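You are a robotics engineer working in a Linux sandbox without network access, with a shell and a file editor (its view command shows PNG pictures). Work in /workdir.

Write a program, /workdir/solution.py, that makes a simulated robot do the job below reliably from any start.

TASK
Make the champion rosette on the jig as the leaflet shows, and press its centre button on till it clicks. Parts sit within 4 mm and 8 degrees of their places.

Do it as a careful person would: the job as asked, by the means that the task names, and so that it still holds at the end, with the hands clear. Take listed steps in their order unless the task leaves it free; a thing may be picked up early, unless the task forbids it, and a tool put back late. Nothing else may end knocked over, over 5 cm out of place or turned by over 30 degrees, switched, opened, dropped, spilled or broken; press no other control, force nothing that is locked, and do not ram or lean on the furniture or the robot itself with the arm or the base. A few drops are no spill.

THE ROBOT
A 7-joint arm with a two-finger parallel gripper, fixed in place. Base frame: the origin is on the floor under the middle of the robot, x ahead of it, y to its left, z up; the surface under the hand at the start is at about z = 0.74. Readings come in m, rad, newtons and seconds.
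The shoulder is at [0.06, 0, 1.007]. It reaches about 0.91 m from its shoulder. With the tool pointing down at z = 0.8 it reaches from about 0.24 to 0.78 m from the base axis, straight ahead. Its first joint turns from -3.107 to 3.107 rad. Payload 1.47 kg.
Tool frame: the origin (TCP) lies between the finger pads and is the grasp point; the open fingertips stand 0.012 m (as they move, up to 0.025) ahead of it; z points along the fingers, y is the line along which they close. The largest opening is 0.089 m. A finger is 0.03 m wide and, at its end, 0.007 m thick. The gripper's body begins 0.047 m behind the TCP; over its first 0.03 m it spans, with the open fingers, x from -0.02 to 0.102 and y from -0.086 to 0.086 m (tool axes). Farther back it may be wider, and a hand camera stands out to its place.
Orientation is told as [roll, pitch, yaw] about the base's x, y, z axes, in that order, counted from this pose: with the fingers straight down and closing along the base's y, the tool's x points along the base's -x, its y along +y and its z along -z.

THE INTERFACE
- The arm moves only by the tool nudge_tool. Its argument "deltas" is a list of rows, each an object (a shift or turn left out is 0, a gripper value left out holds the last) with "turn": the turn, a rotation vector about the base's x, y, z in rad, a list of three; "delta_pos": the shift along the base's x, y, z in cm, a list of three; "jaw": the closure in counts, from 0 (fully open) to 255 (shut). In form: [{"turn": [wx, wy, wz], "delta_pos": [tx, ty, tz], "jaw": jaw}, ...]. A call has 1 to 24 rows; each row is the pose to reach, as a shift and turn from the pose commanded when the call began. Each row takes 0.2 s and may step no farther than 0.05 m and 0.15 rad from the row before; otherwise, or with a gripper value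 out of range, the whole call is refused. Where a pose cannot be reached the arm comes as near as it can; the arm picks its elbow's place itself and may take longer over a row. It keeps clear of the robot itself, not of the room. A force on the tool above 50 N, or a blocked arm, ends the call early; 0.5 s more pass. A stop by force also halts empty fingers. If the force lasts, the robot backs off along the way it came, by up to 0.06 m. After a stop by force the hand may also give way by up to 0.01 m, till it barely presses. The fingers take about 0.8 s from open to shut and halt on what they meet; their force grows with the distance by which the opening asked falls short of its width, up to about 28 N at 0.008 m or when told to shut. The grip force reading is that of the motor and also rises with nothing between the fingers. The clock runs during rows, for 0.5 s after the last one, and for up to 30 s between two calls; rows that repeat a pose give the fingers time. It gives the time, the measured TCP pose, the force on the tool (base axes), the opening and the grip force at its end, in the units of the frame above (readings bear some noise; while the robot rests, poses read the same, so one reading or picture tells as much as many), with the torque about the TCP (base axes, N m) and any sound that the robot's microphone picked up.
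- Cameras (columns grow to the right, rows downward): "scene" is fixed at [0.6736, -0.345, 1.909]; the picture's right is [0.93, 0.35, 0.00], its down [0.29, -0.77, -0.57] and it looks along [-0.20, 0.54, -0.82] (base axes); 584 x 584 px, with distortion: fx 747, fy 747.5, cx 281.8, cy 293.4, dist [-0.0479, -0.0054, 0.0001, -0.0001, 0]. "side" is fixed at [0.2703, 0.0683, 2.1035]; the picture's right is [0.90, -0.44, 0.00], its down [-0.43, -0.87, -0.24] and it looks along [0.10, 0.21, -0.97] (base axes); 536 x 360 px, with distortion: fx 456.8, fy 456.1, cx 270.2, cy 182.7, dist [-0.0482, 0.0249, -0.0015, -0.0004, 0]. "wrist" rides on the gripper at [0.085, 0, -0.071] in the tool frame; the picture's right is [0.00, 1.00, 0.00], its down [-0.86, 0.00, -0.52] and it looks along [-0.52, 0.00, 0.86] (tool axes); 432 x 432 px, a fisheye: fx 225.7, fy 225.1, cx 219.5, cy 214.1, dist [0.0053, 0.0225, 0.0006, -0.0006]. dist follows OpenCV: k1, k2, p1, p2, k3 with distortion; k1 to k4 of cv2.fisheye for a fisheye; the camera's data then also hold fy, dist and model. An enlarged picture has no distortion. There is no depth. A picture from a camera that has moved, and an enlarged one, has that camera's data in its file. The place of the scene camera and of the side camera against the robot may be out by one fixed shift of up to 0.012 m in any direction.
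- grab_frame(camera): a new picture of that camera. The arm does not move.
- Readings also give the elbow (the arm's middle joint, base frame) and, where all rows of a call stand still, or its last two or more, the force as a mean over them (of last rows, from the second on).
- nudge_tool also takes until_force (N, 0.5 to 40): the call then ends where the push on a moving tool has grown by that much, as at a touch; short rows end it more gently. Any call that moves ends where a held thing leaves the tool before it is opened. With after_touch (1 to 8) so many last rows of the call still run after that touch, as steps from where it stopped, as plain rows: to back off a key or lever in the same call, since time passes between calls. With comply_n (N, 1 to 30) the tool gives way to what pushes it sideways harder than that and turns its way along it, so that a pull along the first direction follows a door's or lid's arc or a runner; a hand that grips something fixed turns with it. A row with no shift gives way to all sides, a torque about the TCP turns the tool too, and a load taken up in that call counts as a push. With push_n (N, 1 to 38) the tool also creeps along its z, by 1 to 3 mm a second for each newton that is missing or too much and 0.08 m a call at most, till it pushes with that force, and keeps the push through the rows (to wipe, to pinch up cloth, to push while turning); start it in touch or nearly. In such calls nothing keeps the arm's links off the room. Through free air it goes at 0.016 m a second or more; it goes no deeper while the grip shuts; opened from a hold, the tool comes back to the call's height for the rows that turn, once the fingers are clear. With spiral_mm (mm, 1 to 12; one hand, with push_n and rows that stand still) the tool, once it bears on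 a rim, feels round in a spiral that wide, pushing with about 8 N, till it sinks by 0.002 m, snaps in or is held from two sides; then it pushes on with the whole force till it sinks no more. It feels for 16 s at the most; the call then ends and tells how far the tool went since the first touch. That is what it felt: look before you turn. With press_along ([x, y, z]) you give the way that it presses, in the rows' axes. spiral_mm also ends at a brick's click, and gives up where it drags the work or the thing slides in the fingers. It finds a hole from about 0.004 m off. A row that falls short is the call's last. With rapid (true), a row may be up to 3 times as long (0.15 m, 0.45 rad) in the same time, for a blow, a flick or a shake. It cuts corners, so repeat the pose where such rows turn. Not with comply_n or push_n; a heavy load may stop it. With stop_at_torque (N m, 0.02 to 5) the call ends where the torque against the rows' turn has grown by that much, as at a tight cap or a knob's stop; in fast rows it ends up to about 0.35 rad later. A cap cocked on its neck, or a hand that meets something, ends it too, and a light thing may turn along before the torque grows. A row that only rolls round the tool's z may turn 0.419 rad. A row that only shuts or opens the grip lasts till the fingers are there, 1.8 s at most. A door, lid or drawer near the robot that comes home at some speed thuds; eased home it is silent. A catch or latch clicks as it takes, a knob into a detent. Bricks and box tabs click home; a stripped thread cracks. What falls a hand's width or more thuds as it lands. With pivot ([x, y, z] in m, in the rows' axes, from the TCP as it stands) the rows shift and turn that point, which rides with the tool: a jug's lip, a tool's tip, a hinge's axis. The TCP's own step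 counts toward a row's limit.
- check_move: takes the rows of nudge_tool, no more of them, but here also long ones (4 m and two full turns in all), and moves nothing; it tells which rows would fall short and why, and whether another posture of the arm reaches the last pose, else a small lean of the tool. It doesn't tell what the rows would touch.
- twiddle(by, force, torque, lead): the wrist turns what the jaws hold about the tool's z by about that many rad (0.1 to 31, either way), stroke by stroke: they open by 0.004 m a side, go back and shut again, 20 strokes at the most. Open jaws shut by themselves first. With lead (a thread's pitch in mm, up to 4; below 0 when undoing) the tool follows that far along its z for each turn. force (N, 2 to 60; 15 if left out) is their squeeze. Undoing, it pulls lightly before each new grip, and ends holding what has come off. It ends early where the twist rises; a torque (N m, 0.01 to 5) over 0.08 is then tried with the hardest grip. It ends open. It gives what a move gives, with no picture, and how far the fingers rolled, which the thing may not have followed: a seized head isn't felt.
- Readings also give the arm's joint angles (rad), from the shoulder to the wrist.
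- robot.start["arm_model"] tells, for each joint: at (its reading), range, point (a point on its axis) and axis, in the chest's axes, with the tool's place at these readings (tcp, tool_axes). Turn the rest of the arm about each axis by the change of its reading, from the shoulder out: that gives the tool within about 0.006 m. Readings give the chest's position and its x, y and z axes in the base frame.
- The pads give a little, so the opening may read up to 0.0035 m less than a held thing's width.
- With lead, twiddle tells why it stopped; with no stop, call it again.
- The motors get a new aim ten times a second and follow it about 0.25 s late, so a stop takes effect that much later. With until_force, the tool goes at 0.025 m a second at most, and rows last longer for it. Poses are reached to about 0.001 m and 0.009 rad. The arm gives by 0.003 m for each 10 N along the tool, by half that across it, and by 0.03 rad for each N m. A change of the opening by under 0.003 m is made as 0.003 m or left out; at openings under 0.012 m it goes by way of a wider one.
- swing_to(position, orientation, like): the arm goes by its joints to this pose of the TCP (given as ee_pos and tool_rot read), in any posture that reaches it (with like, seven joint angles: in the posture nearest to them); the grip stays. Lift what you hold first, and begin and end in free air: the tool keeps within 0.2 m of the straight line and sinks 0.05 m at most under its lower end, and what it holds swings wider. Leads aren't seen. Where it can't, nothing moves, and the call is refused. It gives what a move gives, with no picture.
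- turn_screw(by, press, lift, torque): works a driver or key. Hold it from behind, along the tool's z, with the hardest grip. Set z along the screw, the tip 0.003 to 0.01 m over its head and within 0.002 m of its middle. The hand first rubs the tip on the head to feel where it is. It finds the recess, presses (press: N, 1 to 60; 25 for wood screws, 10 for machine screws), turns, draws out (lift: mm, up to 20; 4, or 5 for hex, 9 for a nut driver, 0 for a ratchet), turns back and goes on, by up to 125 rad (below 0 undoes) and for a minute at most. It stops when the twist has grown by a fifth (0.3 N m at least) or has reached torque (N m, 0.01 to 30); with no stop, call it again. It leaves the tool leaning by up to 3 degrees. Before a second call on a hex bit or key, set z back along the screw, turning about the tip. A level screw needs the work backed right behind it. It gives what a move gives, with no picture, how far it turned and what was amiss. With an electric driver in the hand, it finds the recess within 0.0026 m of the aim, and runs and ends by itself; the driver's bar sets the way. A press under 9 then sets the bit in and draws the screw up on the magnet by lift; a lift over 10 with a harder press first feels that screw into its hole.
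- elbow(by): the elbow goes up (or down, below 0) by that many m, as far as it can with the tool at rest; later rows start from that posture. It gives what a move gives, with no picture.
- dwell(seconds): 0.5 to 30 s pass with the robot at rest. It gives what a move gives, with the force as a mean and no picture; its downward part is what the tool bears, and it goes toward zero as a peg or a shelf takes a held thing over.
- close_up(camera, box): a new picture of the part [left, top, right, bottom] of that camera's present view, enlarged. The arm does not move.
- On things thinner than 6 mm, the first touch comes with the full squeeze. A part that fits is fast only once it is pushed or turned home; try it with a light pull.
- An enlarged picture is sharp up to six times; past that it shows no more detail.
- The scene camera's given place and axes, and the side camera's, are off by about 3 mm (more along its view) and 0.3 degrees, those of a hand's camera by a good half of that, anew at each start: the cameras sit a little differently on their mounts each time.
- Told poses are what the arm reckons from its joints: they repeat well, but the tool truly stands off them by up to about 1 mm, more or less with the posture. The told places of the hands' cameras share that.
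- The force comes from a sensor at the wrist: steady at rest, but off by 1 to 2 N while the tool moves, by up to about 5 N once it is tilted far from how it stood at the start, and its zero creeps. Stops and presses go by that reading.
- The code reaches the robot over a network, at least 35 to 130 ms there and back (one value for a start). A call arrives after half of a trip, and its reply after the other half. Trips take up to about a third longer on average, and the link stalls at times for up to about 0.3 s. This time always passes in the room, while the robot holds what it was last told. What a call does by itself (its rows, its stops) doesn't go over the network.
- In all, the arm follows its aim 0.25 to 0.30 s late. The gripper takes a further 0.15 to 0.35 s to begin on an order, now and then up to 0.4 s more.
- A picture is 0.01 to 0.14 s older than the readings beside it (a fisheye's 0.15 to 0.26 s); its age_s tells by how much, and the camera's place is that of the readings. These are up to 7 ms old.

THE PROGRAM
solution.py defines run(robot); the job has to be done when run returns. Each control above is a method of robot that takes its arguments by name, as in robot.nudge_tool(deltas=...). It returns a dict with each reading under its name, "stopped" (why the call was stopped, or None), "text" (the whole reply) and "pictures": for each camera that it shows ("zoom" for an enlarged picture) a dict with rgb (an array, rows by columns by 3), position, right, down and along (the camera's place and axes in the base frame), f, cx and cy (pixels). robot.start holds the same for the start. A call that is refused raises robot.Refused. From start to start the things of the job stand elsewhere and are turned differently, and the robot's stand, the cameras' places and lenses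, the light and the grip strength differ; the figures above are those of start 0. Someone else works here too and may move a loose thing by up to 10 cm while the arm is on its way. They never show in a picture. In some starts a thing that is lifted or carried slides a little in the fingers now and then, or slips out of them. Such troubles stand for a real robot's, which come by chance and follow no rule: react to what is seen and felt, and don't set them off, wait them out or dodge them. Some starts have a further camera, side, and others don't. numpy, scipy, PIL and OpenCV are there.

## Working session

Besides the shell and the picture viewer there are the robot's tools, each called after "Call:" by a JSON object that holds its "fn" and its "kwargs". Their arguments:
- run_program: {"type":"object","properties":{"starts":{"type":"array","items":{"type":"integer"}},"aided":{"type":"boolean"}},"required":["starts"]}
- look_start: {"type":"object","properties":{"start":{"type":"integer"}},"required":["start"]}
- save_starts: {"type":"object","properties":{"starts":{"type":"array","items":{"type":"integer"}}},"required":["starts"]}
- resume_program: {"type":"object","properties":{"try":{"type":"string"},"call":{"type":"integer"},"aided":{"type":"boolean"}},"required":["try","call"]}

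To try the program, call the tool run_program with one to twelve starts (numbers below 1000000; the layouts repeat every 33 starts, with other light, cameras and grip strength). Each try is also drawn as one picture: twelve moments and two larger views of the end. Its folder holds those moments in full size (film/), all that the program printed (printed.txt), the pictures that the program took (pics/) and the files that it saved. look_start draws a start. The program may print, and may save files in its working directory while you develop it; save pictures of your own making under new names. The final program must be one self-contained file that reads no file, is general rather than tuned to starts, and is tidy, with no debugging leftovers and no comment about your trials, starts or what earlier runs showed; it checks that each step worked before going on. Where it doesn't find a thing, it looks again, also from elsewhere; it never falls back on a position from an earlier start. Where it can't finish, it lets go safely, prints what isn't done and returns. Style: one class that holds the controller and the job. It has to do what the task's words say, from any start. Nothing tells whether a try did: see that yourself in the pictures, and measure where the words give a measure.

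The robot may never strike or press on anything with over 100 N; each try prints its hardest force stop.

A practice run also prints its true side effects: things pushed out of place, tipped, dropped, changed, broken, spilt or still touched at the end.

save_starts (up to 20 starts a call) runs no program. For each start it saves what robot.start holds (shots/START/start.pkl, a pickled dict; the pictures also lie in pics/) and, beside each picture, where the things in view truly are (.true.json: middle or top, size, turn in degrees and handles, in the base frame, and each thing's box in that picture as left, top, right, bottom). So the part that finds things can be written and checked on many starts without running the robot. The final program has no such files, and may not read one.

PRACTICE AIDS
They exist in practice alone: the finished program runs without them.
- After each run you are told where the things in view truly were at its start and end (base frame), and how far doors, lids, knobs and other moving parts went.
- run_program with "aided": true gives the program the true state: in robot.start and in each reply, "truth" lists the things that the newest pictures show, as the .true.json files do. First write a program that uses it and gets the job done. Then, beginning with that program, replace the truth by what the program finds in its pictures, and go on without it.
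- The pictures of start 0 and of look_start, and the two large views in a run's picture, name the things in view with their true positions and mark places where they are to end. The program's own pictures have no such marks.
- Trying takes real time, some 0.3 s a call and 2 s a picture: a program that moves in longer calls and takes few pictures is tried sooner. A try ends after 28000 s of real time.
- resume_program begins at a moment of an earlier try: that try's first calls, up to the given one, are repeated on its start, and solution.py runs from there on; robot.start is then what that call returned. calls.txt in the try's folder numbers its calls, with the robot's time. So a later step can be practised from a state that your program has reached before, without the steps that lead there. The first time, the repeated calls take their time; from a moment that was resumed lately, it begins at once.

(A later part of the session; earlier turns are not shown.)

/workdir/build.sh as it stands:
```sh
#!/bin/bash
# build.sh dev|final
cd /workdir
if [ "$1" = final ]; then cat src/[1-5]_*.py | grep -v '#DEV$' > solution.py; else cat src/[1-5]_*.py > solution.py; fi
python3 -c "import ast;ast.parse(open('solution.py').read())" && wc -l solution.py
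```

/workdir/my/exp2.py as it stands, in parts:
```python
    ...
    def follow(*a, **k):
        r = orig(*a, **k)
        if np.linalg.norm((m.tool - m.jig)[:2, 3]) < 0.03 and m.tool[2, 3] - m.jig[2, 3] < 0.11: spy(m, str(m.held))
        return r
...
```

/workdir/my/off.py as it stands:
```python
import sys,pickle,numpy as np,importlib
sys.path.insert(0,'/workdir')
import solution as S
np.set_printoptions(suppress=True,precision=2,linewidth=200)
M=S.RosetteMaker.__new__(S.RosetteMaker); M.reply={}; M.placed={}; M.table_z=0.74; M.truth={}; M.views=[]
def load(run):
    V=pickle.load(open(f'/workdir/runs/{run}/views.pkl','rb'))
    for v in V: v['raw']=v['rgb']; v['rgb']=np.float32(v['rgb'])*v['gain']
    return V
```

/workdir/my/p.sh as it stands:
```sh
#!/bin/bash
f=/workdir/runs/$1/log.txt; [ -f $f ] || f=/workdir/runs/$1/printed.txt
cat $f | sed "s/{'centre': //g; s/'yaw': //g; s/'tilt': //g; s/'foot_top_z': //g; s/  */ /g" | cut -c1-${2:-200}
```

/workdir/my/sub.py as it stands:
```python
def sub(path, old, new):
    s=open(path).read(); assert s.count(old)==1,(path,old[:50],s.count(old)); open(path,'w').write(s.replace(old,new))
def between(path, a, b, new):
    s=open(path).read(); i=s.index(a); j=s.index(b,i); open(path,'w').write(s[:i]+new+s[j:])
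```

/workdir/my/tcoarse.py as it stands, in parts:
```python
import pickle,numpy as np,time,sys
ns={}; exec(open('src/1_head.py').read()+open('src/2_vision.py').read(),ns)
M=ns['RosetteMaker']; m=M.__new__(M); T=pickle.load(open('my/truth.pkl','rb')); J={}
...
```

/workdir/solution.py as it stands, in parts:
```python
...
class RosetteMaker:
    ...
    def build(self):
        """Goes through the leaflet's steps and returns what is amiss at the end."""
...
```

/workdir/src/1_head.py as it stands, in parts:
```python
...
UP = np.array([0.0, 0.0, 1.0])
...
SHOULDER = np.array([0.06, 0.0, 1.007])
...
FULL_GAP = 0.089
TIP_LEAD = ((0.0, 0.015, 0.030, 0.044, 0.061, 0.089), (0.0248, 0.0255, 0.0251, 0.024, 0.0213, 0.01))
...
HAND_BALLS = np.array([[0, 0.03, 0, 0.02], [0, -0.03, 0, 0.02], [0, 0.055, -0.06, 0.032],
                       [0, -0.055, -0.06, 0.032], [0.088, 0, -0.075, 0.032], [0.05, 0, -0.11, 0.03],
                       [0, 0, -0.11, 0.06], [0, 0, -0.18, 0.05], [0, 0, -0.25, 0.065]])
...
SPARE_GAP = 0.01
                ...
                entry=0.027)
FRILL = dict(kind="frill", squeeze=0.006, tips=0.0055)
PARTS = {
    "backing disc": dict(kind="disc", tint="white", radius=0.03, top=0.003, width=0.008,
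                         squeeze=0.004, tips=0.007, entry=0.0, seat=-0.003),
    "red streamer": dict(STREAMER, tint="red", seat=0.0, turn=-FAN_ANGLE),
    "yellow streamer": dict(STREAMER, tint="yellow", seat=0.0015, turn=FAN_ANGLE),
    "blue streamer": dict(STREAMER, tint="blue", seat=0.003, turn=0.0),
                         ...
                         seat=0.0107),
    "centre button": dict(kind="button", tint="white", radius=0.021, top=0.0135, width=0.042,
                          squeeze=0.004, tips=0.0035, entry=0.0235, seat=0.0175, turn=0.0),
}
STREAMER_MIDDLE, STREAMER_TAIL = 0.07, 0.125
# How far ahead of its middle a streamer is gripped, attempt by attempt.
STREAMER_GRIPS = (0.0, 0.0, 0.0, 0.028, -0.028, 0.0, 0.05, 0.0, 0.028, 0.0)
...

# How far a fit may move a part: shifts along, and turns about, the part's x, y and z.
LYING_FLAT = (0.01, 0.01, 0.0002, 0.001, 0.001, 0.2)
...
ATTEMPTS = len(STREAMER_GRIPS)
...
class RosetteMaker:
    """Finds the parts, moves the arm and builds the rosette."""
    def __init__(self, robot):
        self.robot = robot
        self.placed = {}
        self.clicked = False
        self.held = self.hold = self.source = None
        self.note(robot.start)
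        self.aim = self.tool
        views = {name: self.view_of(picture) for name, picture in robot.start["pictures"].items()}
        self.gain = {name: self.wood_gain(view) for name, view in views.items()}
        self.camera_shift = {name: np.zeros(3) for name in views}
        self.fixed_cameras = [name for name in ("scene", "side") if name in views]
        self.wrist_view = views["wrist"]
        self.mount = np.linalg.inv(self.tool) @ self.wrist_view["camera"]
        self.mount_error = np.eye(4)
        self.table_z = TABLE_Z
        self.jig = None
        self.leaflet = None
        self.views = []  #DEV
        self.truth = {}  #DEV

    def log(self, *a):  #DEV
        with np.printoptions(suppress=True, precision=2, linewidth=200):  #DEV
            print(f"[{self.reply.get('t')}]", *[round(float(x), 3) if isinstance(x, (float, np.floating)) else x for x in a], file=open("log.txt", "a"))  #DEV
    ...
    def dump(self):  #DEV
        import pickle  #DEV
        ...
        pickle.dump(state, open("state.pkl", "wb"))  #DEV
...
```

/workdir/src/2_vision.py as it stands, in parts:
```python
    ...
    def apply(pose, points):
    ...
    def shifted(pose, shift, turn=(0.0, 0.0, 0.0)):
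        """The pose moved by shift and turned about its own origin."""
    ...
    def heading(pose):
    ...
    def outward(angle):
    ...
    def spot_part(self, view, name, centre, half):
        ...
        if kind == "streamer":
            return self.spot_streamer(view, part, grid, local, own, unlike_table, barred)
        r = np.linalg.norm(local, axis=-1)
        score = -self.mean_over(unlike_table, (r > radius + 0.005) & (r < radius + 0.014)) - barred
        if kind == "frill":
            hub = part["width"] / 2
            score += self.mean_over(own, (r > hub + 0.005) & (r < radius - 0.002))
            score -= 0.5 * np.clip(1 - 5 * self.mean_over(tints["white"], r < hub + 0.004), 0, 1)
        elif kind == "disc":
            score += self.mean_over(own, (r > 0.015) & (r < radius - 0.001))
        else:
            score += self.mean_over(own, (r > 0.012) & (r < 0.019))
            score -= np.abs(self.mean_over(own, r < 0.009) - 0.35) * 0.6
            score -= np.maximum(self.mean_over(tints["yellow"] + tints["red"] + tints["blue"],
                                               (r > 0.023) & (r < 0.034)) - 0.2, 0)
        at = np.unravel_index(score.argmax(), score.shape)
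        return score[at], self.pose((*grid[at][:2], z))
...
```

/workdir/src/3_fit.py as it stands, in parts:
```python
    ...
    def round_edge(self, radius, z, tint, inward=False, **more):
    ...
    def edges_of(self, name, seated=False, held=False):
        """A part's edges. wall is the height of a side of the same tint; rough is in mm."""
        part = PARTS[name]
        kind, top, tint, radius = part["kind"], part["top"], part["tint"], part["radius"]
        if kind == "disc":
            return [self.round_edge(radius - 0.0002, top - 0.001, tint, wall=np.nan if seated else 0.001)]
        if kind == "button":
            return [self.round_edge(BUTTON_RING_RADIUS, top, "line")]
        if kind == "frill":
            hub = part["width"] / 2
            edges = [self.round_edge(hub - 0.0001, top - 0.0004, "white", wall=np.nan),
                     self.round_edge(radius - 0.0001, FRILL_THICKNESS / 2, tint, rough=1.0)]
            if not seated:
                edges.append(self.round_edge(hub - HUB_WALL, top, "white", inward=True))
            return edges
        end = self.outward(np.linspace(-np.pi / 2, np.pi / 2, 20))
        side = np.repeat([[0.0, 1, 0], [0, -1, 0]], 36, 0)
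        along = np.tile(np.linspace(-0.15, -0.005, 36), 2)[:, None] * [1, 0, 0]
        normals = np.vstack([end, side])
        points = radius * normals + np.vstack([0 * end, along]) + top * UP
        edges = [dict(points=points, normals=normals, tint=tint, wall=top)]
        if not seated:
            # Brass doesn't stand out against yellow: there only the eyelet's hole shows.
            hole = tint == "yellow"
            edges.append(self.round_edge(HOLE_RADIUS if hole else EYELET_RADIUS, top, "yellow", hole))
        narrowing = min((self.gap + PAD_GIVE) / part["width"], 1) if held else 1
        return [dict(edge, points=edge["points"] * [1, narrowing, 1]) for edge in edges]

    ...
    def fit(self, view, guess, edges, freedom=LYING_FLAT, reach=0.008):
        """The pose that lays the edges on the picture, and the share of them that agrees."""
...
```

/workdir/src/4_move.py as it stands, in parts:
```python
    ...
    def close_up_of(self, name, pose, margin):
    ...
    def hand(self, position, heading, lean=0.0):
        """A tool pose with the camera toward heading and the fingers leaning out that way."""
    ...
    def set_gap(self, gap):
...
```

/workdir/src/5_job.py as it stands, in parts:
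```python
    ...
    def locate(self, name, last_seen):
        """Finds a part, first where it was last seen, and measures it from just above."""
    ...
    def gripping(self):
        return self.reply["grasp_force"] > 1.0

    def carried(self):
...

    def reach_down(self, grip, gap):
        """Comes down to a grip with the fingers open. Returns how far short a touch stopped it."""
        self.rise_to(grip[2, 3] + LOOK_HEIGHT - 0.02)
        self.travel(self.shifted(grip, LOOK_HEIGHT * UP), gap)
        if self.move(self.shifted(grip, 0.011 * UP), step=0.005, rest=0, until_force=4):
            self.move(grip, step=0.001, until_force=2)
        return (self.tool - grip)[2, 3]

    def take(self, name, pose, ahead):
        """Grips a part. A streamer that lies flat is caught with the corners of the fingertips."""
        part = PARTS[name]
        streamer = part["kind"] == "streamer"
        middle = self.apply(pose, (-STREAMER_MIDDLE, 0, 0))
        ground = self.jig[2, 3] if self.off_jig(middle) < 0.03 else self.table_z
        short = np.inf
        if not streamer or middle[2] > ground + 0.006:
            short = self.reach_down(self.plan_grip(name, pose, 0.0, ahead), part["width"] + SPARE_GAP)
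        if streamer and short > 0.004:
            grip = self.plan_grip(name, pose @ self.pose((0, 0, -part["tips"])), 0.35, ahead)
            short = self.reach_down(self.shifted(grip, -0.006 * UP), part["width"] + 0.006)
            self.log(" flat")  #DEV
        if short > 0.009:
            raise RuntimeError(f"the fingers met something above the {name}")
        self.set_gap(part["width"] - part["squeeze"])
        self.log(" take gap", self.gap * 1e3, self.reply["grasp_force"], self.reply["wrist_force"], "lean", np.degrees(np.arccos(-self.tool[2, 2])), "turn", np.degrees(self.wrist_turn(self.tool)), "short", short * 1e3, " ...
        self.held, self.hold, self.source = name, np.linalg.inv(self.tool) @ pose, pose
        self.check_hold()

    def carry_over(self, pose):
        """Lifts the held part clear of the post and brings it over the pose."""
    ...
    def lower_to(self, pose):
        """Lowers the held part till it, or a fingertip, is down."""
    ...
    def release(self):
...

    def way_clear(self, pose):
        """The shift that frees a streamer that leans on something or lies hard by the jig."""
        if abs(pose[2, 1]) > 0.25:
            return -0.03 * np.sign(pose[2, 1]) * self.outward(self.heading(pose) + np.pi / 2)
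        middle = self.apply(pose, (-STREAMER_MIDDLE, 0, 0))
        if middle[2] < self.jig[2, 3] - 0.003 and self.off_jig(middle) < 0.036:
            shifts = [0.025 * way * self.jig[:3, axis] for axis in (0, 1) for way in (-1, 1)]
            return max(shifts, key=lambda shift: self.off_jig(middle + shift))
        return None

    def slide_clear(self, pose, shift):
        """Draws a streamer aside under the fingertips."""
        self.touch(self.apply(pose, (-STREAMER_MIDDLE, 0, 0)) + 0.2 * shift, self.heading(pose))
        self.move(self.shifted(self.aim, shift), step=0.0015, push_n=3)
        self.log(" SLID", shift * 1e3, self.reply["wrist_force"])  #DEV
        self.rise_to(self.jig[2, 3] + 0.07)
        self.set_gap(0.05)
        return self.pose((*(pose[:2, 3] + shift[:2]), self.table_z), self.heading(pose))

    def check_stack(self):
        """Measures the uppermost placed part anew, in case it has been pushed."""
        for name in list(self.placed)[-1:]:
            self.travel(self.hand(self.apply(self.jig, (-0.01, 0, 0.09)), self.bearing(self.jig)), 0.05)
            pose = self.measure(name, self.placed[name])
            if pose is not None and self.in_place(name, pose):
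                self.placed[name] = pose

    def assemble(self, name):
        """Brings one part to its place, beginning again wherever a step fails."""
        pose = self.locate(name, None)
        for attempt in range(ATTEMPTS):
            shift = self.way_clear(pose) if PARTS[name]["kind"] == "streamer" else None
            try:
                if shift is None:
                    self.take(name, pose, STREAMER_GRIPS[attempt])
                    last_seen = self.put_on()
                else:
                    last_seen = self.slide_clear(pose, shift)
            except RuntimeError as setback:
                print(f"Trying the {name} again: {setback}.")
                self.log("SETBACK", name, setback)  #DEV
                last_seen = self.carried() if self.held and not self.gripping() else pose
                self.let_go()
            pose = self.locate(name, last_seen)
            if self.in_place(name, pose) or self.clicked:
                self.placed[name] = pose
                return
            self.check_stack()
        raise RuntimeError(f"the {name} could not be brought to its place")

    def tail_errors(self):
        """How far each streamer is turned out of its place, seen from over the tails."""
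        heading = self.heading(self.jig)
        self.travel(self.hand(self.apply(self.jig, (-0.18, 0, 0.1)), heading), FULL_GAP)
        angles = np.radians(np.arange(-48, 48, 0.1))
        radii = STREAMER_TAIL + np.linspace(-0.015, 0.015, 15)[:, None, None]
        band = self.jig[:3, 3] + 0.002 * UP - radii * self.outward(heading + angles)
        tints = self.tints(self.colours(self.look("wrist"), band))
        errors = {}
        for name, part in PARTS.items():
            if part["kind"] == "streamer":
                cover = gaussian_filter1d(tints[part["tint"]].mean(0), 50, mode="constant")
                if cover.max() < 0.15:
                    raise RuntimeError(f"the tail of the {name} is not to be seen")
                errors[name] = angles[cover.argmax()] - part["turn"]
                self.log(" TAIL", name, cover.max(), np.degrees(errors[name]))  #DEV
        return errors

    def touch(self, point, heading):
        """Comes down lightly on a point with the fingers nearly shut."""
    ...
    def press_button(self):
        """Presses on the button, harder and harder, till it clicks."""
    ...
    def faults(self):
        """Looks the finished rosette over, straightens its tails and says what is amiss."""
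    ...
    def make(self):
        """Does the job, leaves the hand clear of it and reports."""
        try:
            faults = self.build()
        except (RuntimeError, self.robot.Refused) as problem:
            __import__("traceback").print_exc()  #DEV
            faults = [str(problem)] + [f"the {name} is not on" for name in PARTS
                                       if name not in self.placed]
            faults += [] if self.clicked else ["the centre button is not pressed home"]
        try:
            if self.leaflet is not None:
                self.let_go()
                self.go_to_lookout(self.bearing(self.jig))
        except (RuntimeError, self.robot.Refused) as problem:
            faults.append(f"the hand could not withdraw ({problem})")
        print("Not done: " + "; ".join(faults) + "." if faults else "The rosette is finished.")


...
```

```bash
cd /workdir && cp -r src /tmp/src_before_flip && python3 - <<'EOF'
import sys; sys.path.insert(0,'my')
from sub import *
H='src/1_head.py'; F='src/3_fit.py'; Jb='src/5_job.py'
sub(H,'''FRILL = dict(kind="frill", squeeze=0.006, tips=0.0055)
''','''FRILL = dict(kind="frill", squeeze=0.006, tips=0.0055)
BUTTON = dict(radius=0.021, top=0.0135, width=0.042, squeeze=0.004, tips=0.0035, entry=0.0235,
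              seat=0.0175)
''')
sub(H,'''    "centre button": dict(kind="button", tint="white", radius=0.021, top=0.0135, width=0.042,
                          squeeze=0.004, tips=0.0035, entry=0.0235, seat=0.0175, turn=0.0),
}
''','''    "centre button": dict(BUTTON, kind="button", tint="white", turn=0.0),
}
STEPS = tuple(PARTS)
PARTS["upturned button"] = dict(BUTTON, kind="disc", tint="yellow")
''')
sub(H,'''# How far a fit may move''','''# An upturned button is righted this far from the shoulder, by a hand that starts at this lean.
TURNING_DISTANCE, TURNING_LEAN = 0.56, 1.1

# How far a fit may move''')
sub(H,'''        self.placed = {}
''','''        self.placed = {}
        self.first_seen = {}
''')
sub(F,'''            return [self.round_edge(radius - 0.0002, top - 0.001, tint, wall=np.nan if seated else 0.001)]
''','''            wall = np.nan if seated else top - 0.002
            return [self.round_edge(radius - 0.0002, top - 0.001, tint, wall=wall)]
''')
sub(Jb,'''        return self.reply["grasp_force"] > 1.0
''','''        return self.reply["grasp_force"] > 1.0 and "left the tool" not in str(self.reply.get("stopped"))
''')
sub(Jb,'''            short = self.reach_down(self.shifted(grip, -0.006 * UP), part["width"] + 0.006)
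            self.log(" flat")  #DEV
''','''            short = self.reach_down(self.shifted(grip, -0.004 * UP), part["width"] + 0.006)
            self.follow([self.aim] * 5, push_n=6)
            self.log(" flat")  #DEV
''')
sub(Jb,'''    def check_stack(self):''','''    def turn_over(self, pose):
        """Rights an upturned button where the frills lay: onto its rim, and from there face up."""
        self.take("upturned button", pose, 0.0)
        bearing = np.mean([self.bearing(seen) for name, seen in self.first_seen.items()
                           if PARTS[name]["kind"] == "frill"])
        place = SHOULDER * [1, 1, 0] + TURNING_DISTANCE * self.outward(bearing) + self.table_z * UP
        pose = self.pose(place, bearing - self.heading(np.linalg.inv(self.hold)))
        self.carry_over(pose)
        self.lower_to(pose)
        self.release()
        lying, standing = BUTTON["top"] / 2, BUTTON["radius"]
        for inset, before, after in ((0.0115, lying, standing), (-0.004, standing, lying)):
            to_tcp = self.pose((inset, 0, 0.004 - np.interp(BUTTON["width"], *TIP_LEAD)))
            self.reach_down(self.hand(place + before * UP, bearing, TURNING_LEAN) @ to_tcp,
                            BUTTON["width"] + 1.5 * SPARE_GAP)
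            self.set_gap(BUTTON["width"] - BUTTON["squeeze"])
            self.log(" TURN grip", self.gap * 1e3, self.reply["grasp_force"], self.reply["wrist_force"], np.array(self.reply["joint angles"]))  #DEV
            turned = self.hand(place + (after - 0.001) * UP, bearing, TURNING_LEAN - np.pi / 2)
            self.reach_down(turned @ to_tcp)
            self.log(" TURN down", (self.tool - turned @ to_tcp)[:3, 3] * 1e3, self.reply["grasp_force"], self.reply["wrist_force"], np.array(self.reply["joint angles"]))  #DEV
            self.release()
            self.close_up_of("centre button", pose, 0.03); self.log(self.truth.get("centre button"))  #DEV
        return pose

    def find(self, name, last_seen):
        """Locates a part; a button that has landed upside down is turned over for it."""
        for _ in range(3 if name == "centre button" else 0):
            try:
                return self.locate(name, last_seen)
            except RuntimeError as setback:
                print(f"Looking for the button's underside: {setback}.")
            last_seen = self.turn_over(self.locate("upturned button", None))
        return self.locate(name, last_seen)

    def check_stack(self):''')
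sub(Jb,'''        pose = self.locate(name, None)
        for attempt''','''        pose = self.first_seen[name] = self.find(name, None)
        for attempt''')
sub(Jb,'''            pose = self.locate(name, last_seen)
            if self.in_place''','''            pose = self.find(name, last_seen)
            if self.in_place''')
sub(Jb,'def reach_down(self, grip, gap):\n        """Comes down to a grip with the fingers open. Returns how far short a touch stopped it."""','def reach_down(self, grip, gap=None):\n        """Comes down to a grip from above. Returns how far short a touch stopped it."""')
sub(Jb,'''        for name, part in PARTS.items():
            self.assemble(name)
            if name == "blue streamer" or part["kind"] == "frill":''','''        for name in STEPS:
            self.assemble(name)
            if name == "blue streamer" or PARTS[name]["kind"] == "frill":''')
sub(Jb,'is not on" for name in PARTS','is not on" for name in STEPS')
# grip place drives the sliding too
sub(Jb,'''    def way_clear(self, pose):''','''    def way_clear(self, pose, ahead):''')
sub(Jb,'''        middle = self.apply(pose, (-STREAMER_MIDDLE, 0, 0))
        if middle[2] < self.jig[2, 3] - 0.003 and''','''        middle = self.apply(pose, (ahead - STREAMER_MIDDLE, 0, 0))
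        if middle[2] < self.jig[2, 3] - 0.003 and''')
sub(Jb,'''    def slide_clear(self, pose, shift):''','''    def slide_clear(self, pose, ahead, shift):''')
sub(Jb,'''        self.touch(self.apply(pose, (-STREAMER_MIDDLE, 0, 0)) + 0.2 * shift, self.heading(pose))
''','''        middle = self.apply(pose, (ahead - STREAMER_MIDDLE, 0, 0))
        self.touch(middle + 0.2 * shift, self.heading(pose))
''')
sub(Jb,'''        for attempt in range(ATTEMPTS):
            shift = self.way_clear(pose) if''','''        for ahead in STREAMER_GRIPS:
            shift = self.way_clear(pose, ahead) if''')
sub(Jb,'self.take(name, pose, STREAMER_GRIPS[attempt])','self.take(name, pose, ahead)')
sub(Jb,'self.slide_clear(pose, shift)','self.slide_clear(pose, ahead, shift)')
sub(Jb,'''        middle = self.apply(pose, (-STREAMER_MIDDLE, 0, 0))
        ground''','''        middle = self.apply(pose, (ahead - STREAMER_MIDDLE, 0, 0))
        ground''')
EOF
cat > /tmp/exp1.py <<'EOF'
def exp(m):
    m.held = None
    m.first_seen = {"blue frill": m.pose((0.459, 0.367, .74)), "red frill": m.pose((0.342, 0.21, .74)), "yellow frill": m.pose((0.576, 0.213, .74))}
    m.assemble("centre button")
    m.press_button()
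    print(m.faults())
EOF
python3 my/resume.py 017_start116 /tmp/exp1.py; grep " 30[4-8]\.[0-9] s" runs/017_start116/calls.txt
```

```text
1308 solution.py
221 304.7 s nudge_tool
222 306.3 s nudge_tool
223 307.6 s nudge_tool
224 307.6 s close_up
225 308.0 s grab_frame
226 308.1 s grab_frame
227 308.2 s grab_frame
```

Call:
{"fn": "resume_program", "kwargs": {"try": "017_start116", "call": 223, "aided": true}}

```text
start 116: the program ran to its end; ended at 463 s after 98 calls; force stops 0; side effects: none; picture: runs/019_start116/film.png
truly, at the start (base frame, m): backing disc middle [0.251, 0.641, 0.755], turned -23.0 degrees; red streamer middle [0.049, 0.539, 0.753], turned -74.0 degrees; yellow streamer middle [0.034, 0.592, 0.753], turned -74.0 degrees; blue streamer middle [0.064, 0.486, 0.753], turned -74.0 degrees; blue frill middle [0.459, 0.367, 0.749], turned 130.0 degrees; red frill middle [0.342, 0.21, 0.748], turned -65.0 degrees; yellow frill middle [0.576, 0.213, 0.746], turned 3.0 degrees; centre button middle [0.517, 0.135, 0.747], turned -55.0 degrees; streamer rest middle [0.043, 0.538, 0.746], turned -74.0 degrees
truly, at the end (base frame, m): red streamer middle [0.262, 0.437, 0.757], turned -65.0 degrees; yellow streamer middle [0.296, 0.404, 0.758], turned -25.0 degrees; blue streamer middle [0.276, 0.417, 0.759], turned -45.0 degrees; blue frill middle [0.325, 0.466, 0.769], turned 170.0 degrees; red frill middle [0.325, 0.466, 0.771], turned -32.0 degrees; yellow frill middle [0.325, 0.466, 0.773], turned 55.0 degrees; centre button middle [0.325, 0.466, 0.779], turned -46.0 degrees; streamer rest middle [0.043, 0.538, 0.746], turned -74.0 degrees
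Looking for the button's underside: the centre button was not found lying right side up and within reach.
[]
```

```bash
cd /workdir && my/p.sh 019_start116 200 | head -48
```

```text
[308.6] centre button spotted 0.166 [-17.46 -8.55 739.5 ]
[311.1] centre button spotted 0.21 [277.54 796.45 739.5 ]
[314.1] centre button spotted 0.182 [-14.96 -8.55 739.5 ]
[318.4] centre button spotted 0.202 [287.54 776.45 739.5 ]
[322.4] centre button spotted 0.134 [492.54 538.95 739.5 ]
[330.1] centre button spotted 0.125 [495.04 533.95 739.5 ]
[330.1] upturned button spotted 0.853 [422.54 356.45 739.5 ]
[334.8] near 0.956 [-1.5 -3. 0. ]
[334.8] measure upturned button 
[334.8] fit 0.708 [-0.58 0.06 0.16 -0. 0. 0. ] 0.736 [0.57 0.56 1.17]
[334.8] fit 0.389 [ 0.06 1.33 -0.08 -0. -0. 0. ] 0.736 [-3.35 -4.06 -6.55]
[334.8] fit 0.264 [ 1.31 2.8 -0.02 -0. 0. 0. ] 0.736 [ -7.86 -8.89 -14.58]
[334.8] fit 0.167 [ 1.01 5.11 -0.01 -0. -0. 0. ] 0.216 [ 8.72 11.6 18.73]
[334.8] tilted 0.383 [ 11.38 11.94 20.25 -7.69 -19.18 0. ]
[334.8] fit 0.147 [-1.92 6.82 0.02 0. -0. 0. ] 0.213 [ 8.75 7.91 12.27]
[334.8] tilted 0.378 [ 4.95 -2.81 -3.21 -14.76 -12.4 -0. ]
[334.8] fit 0.18 [-0.51 8.48 0.01 -0. -0. 0. ] 0.0 [0. 0. 0.]
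[334.8] tilted 0.381 [ 7.53 5.87 9.72 -1.52 -22.2 -0. ]
[344.2] take gap 42.0 18.2 [0.3, 0.2, 0.0] lean 0.128 turn -0.342 short 0.686 ahead 0.0
[344.2] measure upturned button held 
[344.2] fit 0.783 [-0.68 0.91 0.36 -0.01 0.01 0. ] 0.797 [0.67 0.62 0.92]
[357.0] lowered [-0.36 0.57 0.52 -0.02 -0.24 -0.18] [0.4, 0.3, 0.7] False
[371.1] TURN grip 42.0 16.2 [0.7, 2.0, -0.1] [ 0.21 0.92 0.41 2.4 0.05 -1.23 -0.36]
[381.1] TURN down [-0.48 0.21 1.55] 16.4 [0.4, -0.2, 0.7] [ 0.78 1.09 -0.38 0.95 0.3 1.62 -0.13]
[384.4] [0.523, 0.315, 0.761], 123.0, 90, [0.731, 0.79]}
[395.4] TURN grip 42.0 19.4 [0.5, 2.1, 0.3] [ 0.1 0.96 0.52 2.42 0.05 -1.24 -0.47]
[405.1] TURN down [-0.11 0.22 2.77] 18.2 [0.3, -0.4, 0.7] [ 0.85 1.04 -0.46 1.09 0.36 1.56 -0.18]
[408.1] [0.525, 0.313, 0.747], 164.0, 0, [0.74, 0.753]}
[408.1] measure centre button [0.525, 0.313, 0.747], 164.0, 0, [0.74, 0.753]}
[408.1] fit 1.0 [-0.17 0.36 -0.03 -0. -0. 0. ] 1.0 [-0.12 -0.12 -0.13]
[419.0] take gap 41.5 16.8 [0.3, 0.2, 0.4] lean 0.172 turn -59.951 short 0.174 ahead 0.0
[419.0] measure centre button held [0.525, 0.313, 0.747], 164.0, 0, [0.74, 0.754]}
[419.0] fit 1.0 [-0.76 -0.66 0.02 -0.01 0. -0. ] 1.0 [0.01 0.09 0.09]
[426.1] measure centre button held [0.325, 0.467, 0.803], -46.0, 0, [0.796, 0.81]}
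[426.1] fit 1.0 [ 0.4 0.46 -0.04 0. -0.01 -0. ] 1.0 [-0.03 -0.16 -0.17]
[428.1] measure centre button held [0.325, 0.467, 0.79], -46.0, 0, [0.783, 0.797]}
[428.1] fit 1.0 [ 0.11 -0.45 -0. -0. -0.01 -0. ] 1.0 [-0. -0.01 -0.01]
[432.6] tap centre button [-0.28 -0.63 -4.84] [0.4, 0.1, -0.3] False [-0.41 -0.85 0. ]
[432.6] measure centre button held [0.325, 0.467, 0.782], -46.0, 1, [0.774, 0.789]}
[432.6] fit 1.0 [-0.19 0.32 -0.07 0. -0.01 -0. ] 1.0 [-0.04 -0.26 -0.26]
[432.6] STARTED centre button 0
[434.0] lowered [-0.22 -0.34 0.08 -0.13 -0.12 -0.18] [0.2, 0.0, 0.7] False
[437.1] measure centre button [0.325, 0.467, 0.781], -46.0, 0, [0.774, 0.787]}
[437.1] fit 1.0 [-0.25 -0.61 0. -0. -0. -0. ] 1.0 [0. 0.01 0.01]
[437.1] PLACE centre button [-0.25 -0.61 0. -0. -0. -0. ]
[445.7] press 5 [-0.3 -0.6 -0.4] [0.3, 0.0, 5.9] None [-0.46 -0.91 0. ]
[447.1] press 10 [ 0.2 0.3 -0.6] [-0.5, -1.3, 10.6] None [-0.1 -0.18 0. ]
[448.5] press 15 [ 0.1 0.1 -0.8] [0.4, 0.2, 14.5] None [-0.76 -1.36 0. ]
```

View /workdir/runs/019_start116/film.png

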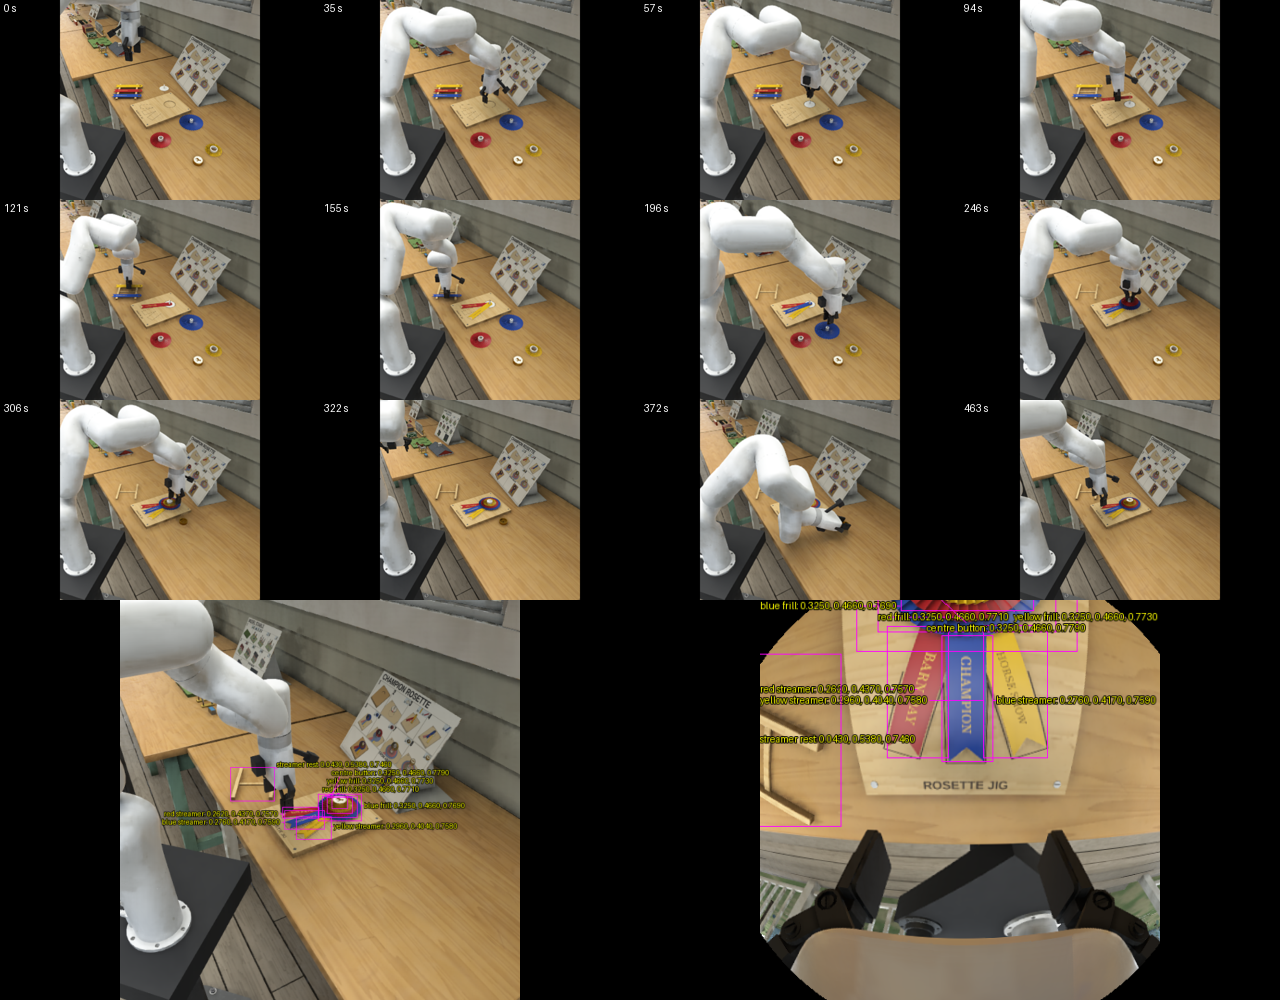

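```bash
cd /workdir && ./build.sh dev && python3 - <<'EOF'
import sys; sys.path.insert(0,'my')
from off import *
import cv2
V=[v for v in load('019_start116') if v.get('name')=='upturned button']
for v in V:
    for lab,e in (('now',[M.round_edge(.0208,.0125,'yellow',wall=.0115)]),('r.4',[M.round_edge(.0208,.0125,'yellow',wall=.0115,rough=.4)]),('far',[M.round_edge(.0208,.0125,'yellow',wall=np.nan)]),('w9',[M.round_edge(.0208,.0125,'yellow',wall=.009)]),('w9r',[M.round_edge(.0208,.0125,'yellow',wall=.009,rough=.4)])):
        p,s=M.fit(v,v['guess'],e); p2,s2=M.fit(v,p,e,S.ANY_HEIGHT,.004); print(lab,round(s,2),p[:3,3]*1e3,round(s2,2),(p2-p)[:3,3]*1e3)
cv2.imwrite('/tmp/a.png',np.hstack([v['raw'] for v in V])[...,::-1])
EOF
cat > my/drop.py <<'EOF'


def run(robot):
    m = RosetteMaker(robot)
    rng = np.random.default_rng(int(abs(m.tool[0, 3]) * 1e4) + int(m.wrist_view["rgb"].sum()) % 1000)
    todo = list(STEPS) + ["centre button"]
    armed = []
    class Proxy:
        def __getattr__(self, k): return getattr(robot, k)
        def nudge_tool(self, deltas, **o):
            if armed:
                armed.clear()
                k = int(rng.integers(0, max(len(deltas) - 2, 1)))
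                deltas[k]["jaw"] = int(255 * (1 - (m.gap + 0.012) / FULL_GAP))
                m.log("DROP", m.held, k, len(deltas))
            return robot.nudge_tool(deltas=deltas, **o)
    m.robot = Proxy()
    travel = m.travel
    def tr(goal, gap=None, balls=HAND_BALLS):
        if m.held in todo and balls is not HAND_BALLS:
            todo.remove(m.held); armed.append(1)
        return travel(goal, gap, balls)
    m.travel = tr
    import builtins
    pr = builtins.print
    globals()["print"] = lambda *a, **k: None if str(a[0]).startswith(("Trying", "Looking")) else pr(*a, **k)
    __import__("traceback").print_exc = lambda: None
    try: m.make()
    finally:
        del m.travel
        m.dump()
EOF
```

```text
1308 solution.py
now 0.71 [420.46 353.5  739.66] 0.74 [0.57 0.56 1.17]
r.4 0.78 [420.39 353.45 739.53] 0.72 [ -6.61  -6.89 -11.  ]
far 1.0 [420.39 353.43 739.61] 1.0 [0.83 0.84 1.55]
w9 0.61 [420.42 353.48 739.64] 0.38 [-4.81 -5.35 -8.55]
w9r 0.69 [420.35 353.44 739.52] 0.86 [-4.17 -4.36 -6.81]
now 0.78 [419.78 354.42 740.02] 0.8 [0.67 0.62 0.92]
r.4 0.85 [419.58 354.23 739.73] 0.83 [0.78 0.76 1.13]
far 1.0 [419.35 353.96 739.72] 1.0 [1.06 1.03 1.18]
w9 0.49 [419.4  354.02 739.75] 0.74 [3.01 2.86 3.26]
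w9r 0.63 [419.49 354.15 739.71] 0.72 [-8.86 -8.69 -9.47]
```

View /tmp/a.png

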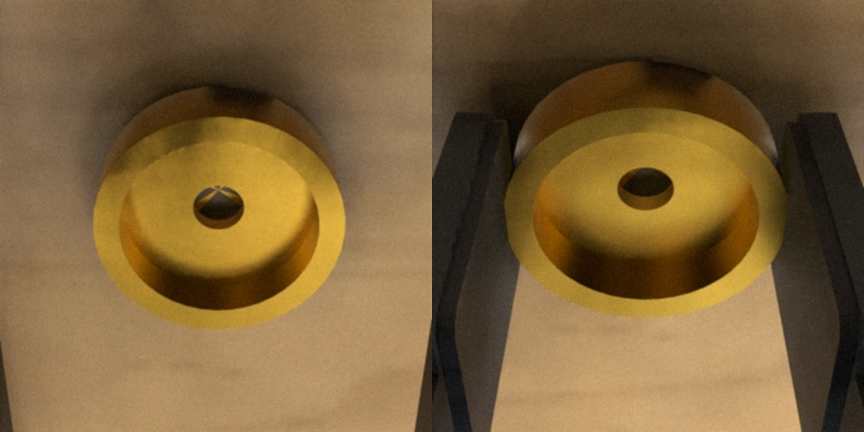

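```bash
cd /workdir && python3 - <<'EOF'
import sys; sys.path.insert(0,'my')
from sub import *
H='src/1_head.py'; F='src/3_fit.py'; Vv='src/2_vision.py'
sub(H,'dict(BUTTON, kind="disc", tint="yellow")','dict(BUTTON, kind="cup", tint="yellow")')
sub(F,'''            wall = np.nan if seated else top - 0.002
            return [self.round_edge(radius - 0.0002, top - 0.001, tint, wall=wall)]
''','''            wall = np.nan if seated else 0.001
            return [self.round_edge(radius - 0.0002, top - 0.001, tint, wall=wall)]
        if kind == "cup":
            return [self.round_edge(radius, top, tint)]
''')
sub(Vv,'elif kind == "disc":','elif kind in ("disc", "cup"):')
import os; os.system('./build.sh dev')
from off import *
V=[v for v in load('019_start116') if v.get('name')=='upturned button']
for v in V:
    e=M.edges_of('upturned button')
    p,s=M.fit(v,v['guess'],e); p2,s2=M.fit(v,p,e,S.ANY_HEIGHT,.004); print(round(s,2),p[:3,3]*1e3,round(s2,2),(p2-p)[:3,3]*1e3)
EOF
cat my/drop.py >> solution.py
```

```text
1310 solution.py
1.0 [420.89 353.93 739.42] 0.99 [-0.23 -0.23 -0.51]
0.97 [420.19 354.79 739.54] 0.97 [-0.22 -0.22 -0.31]
```

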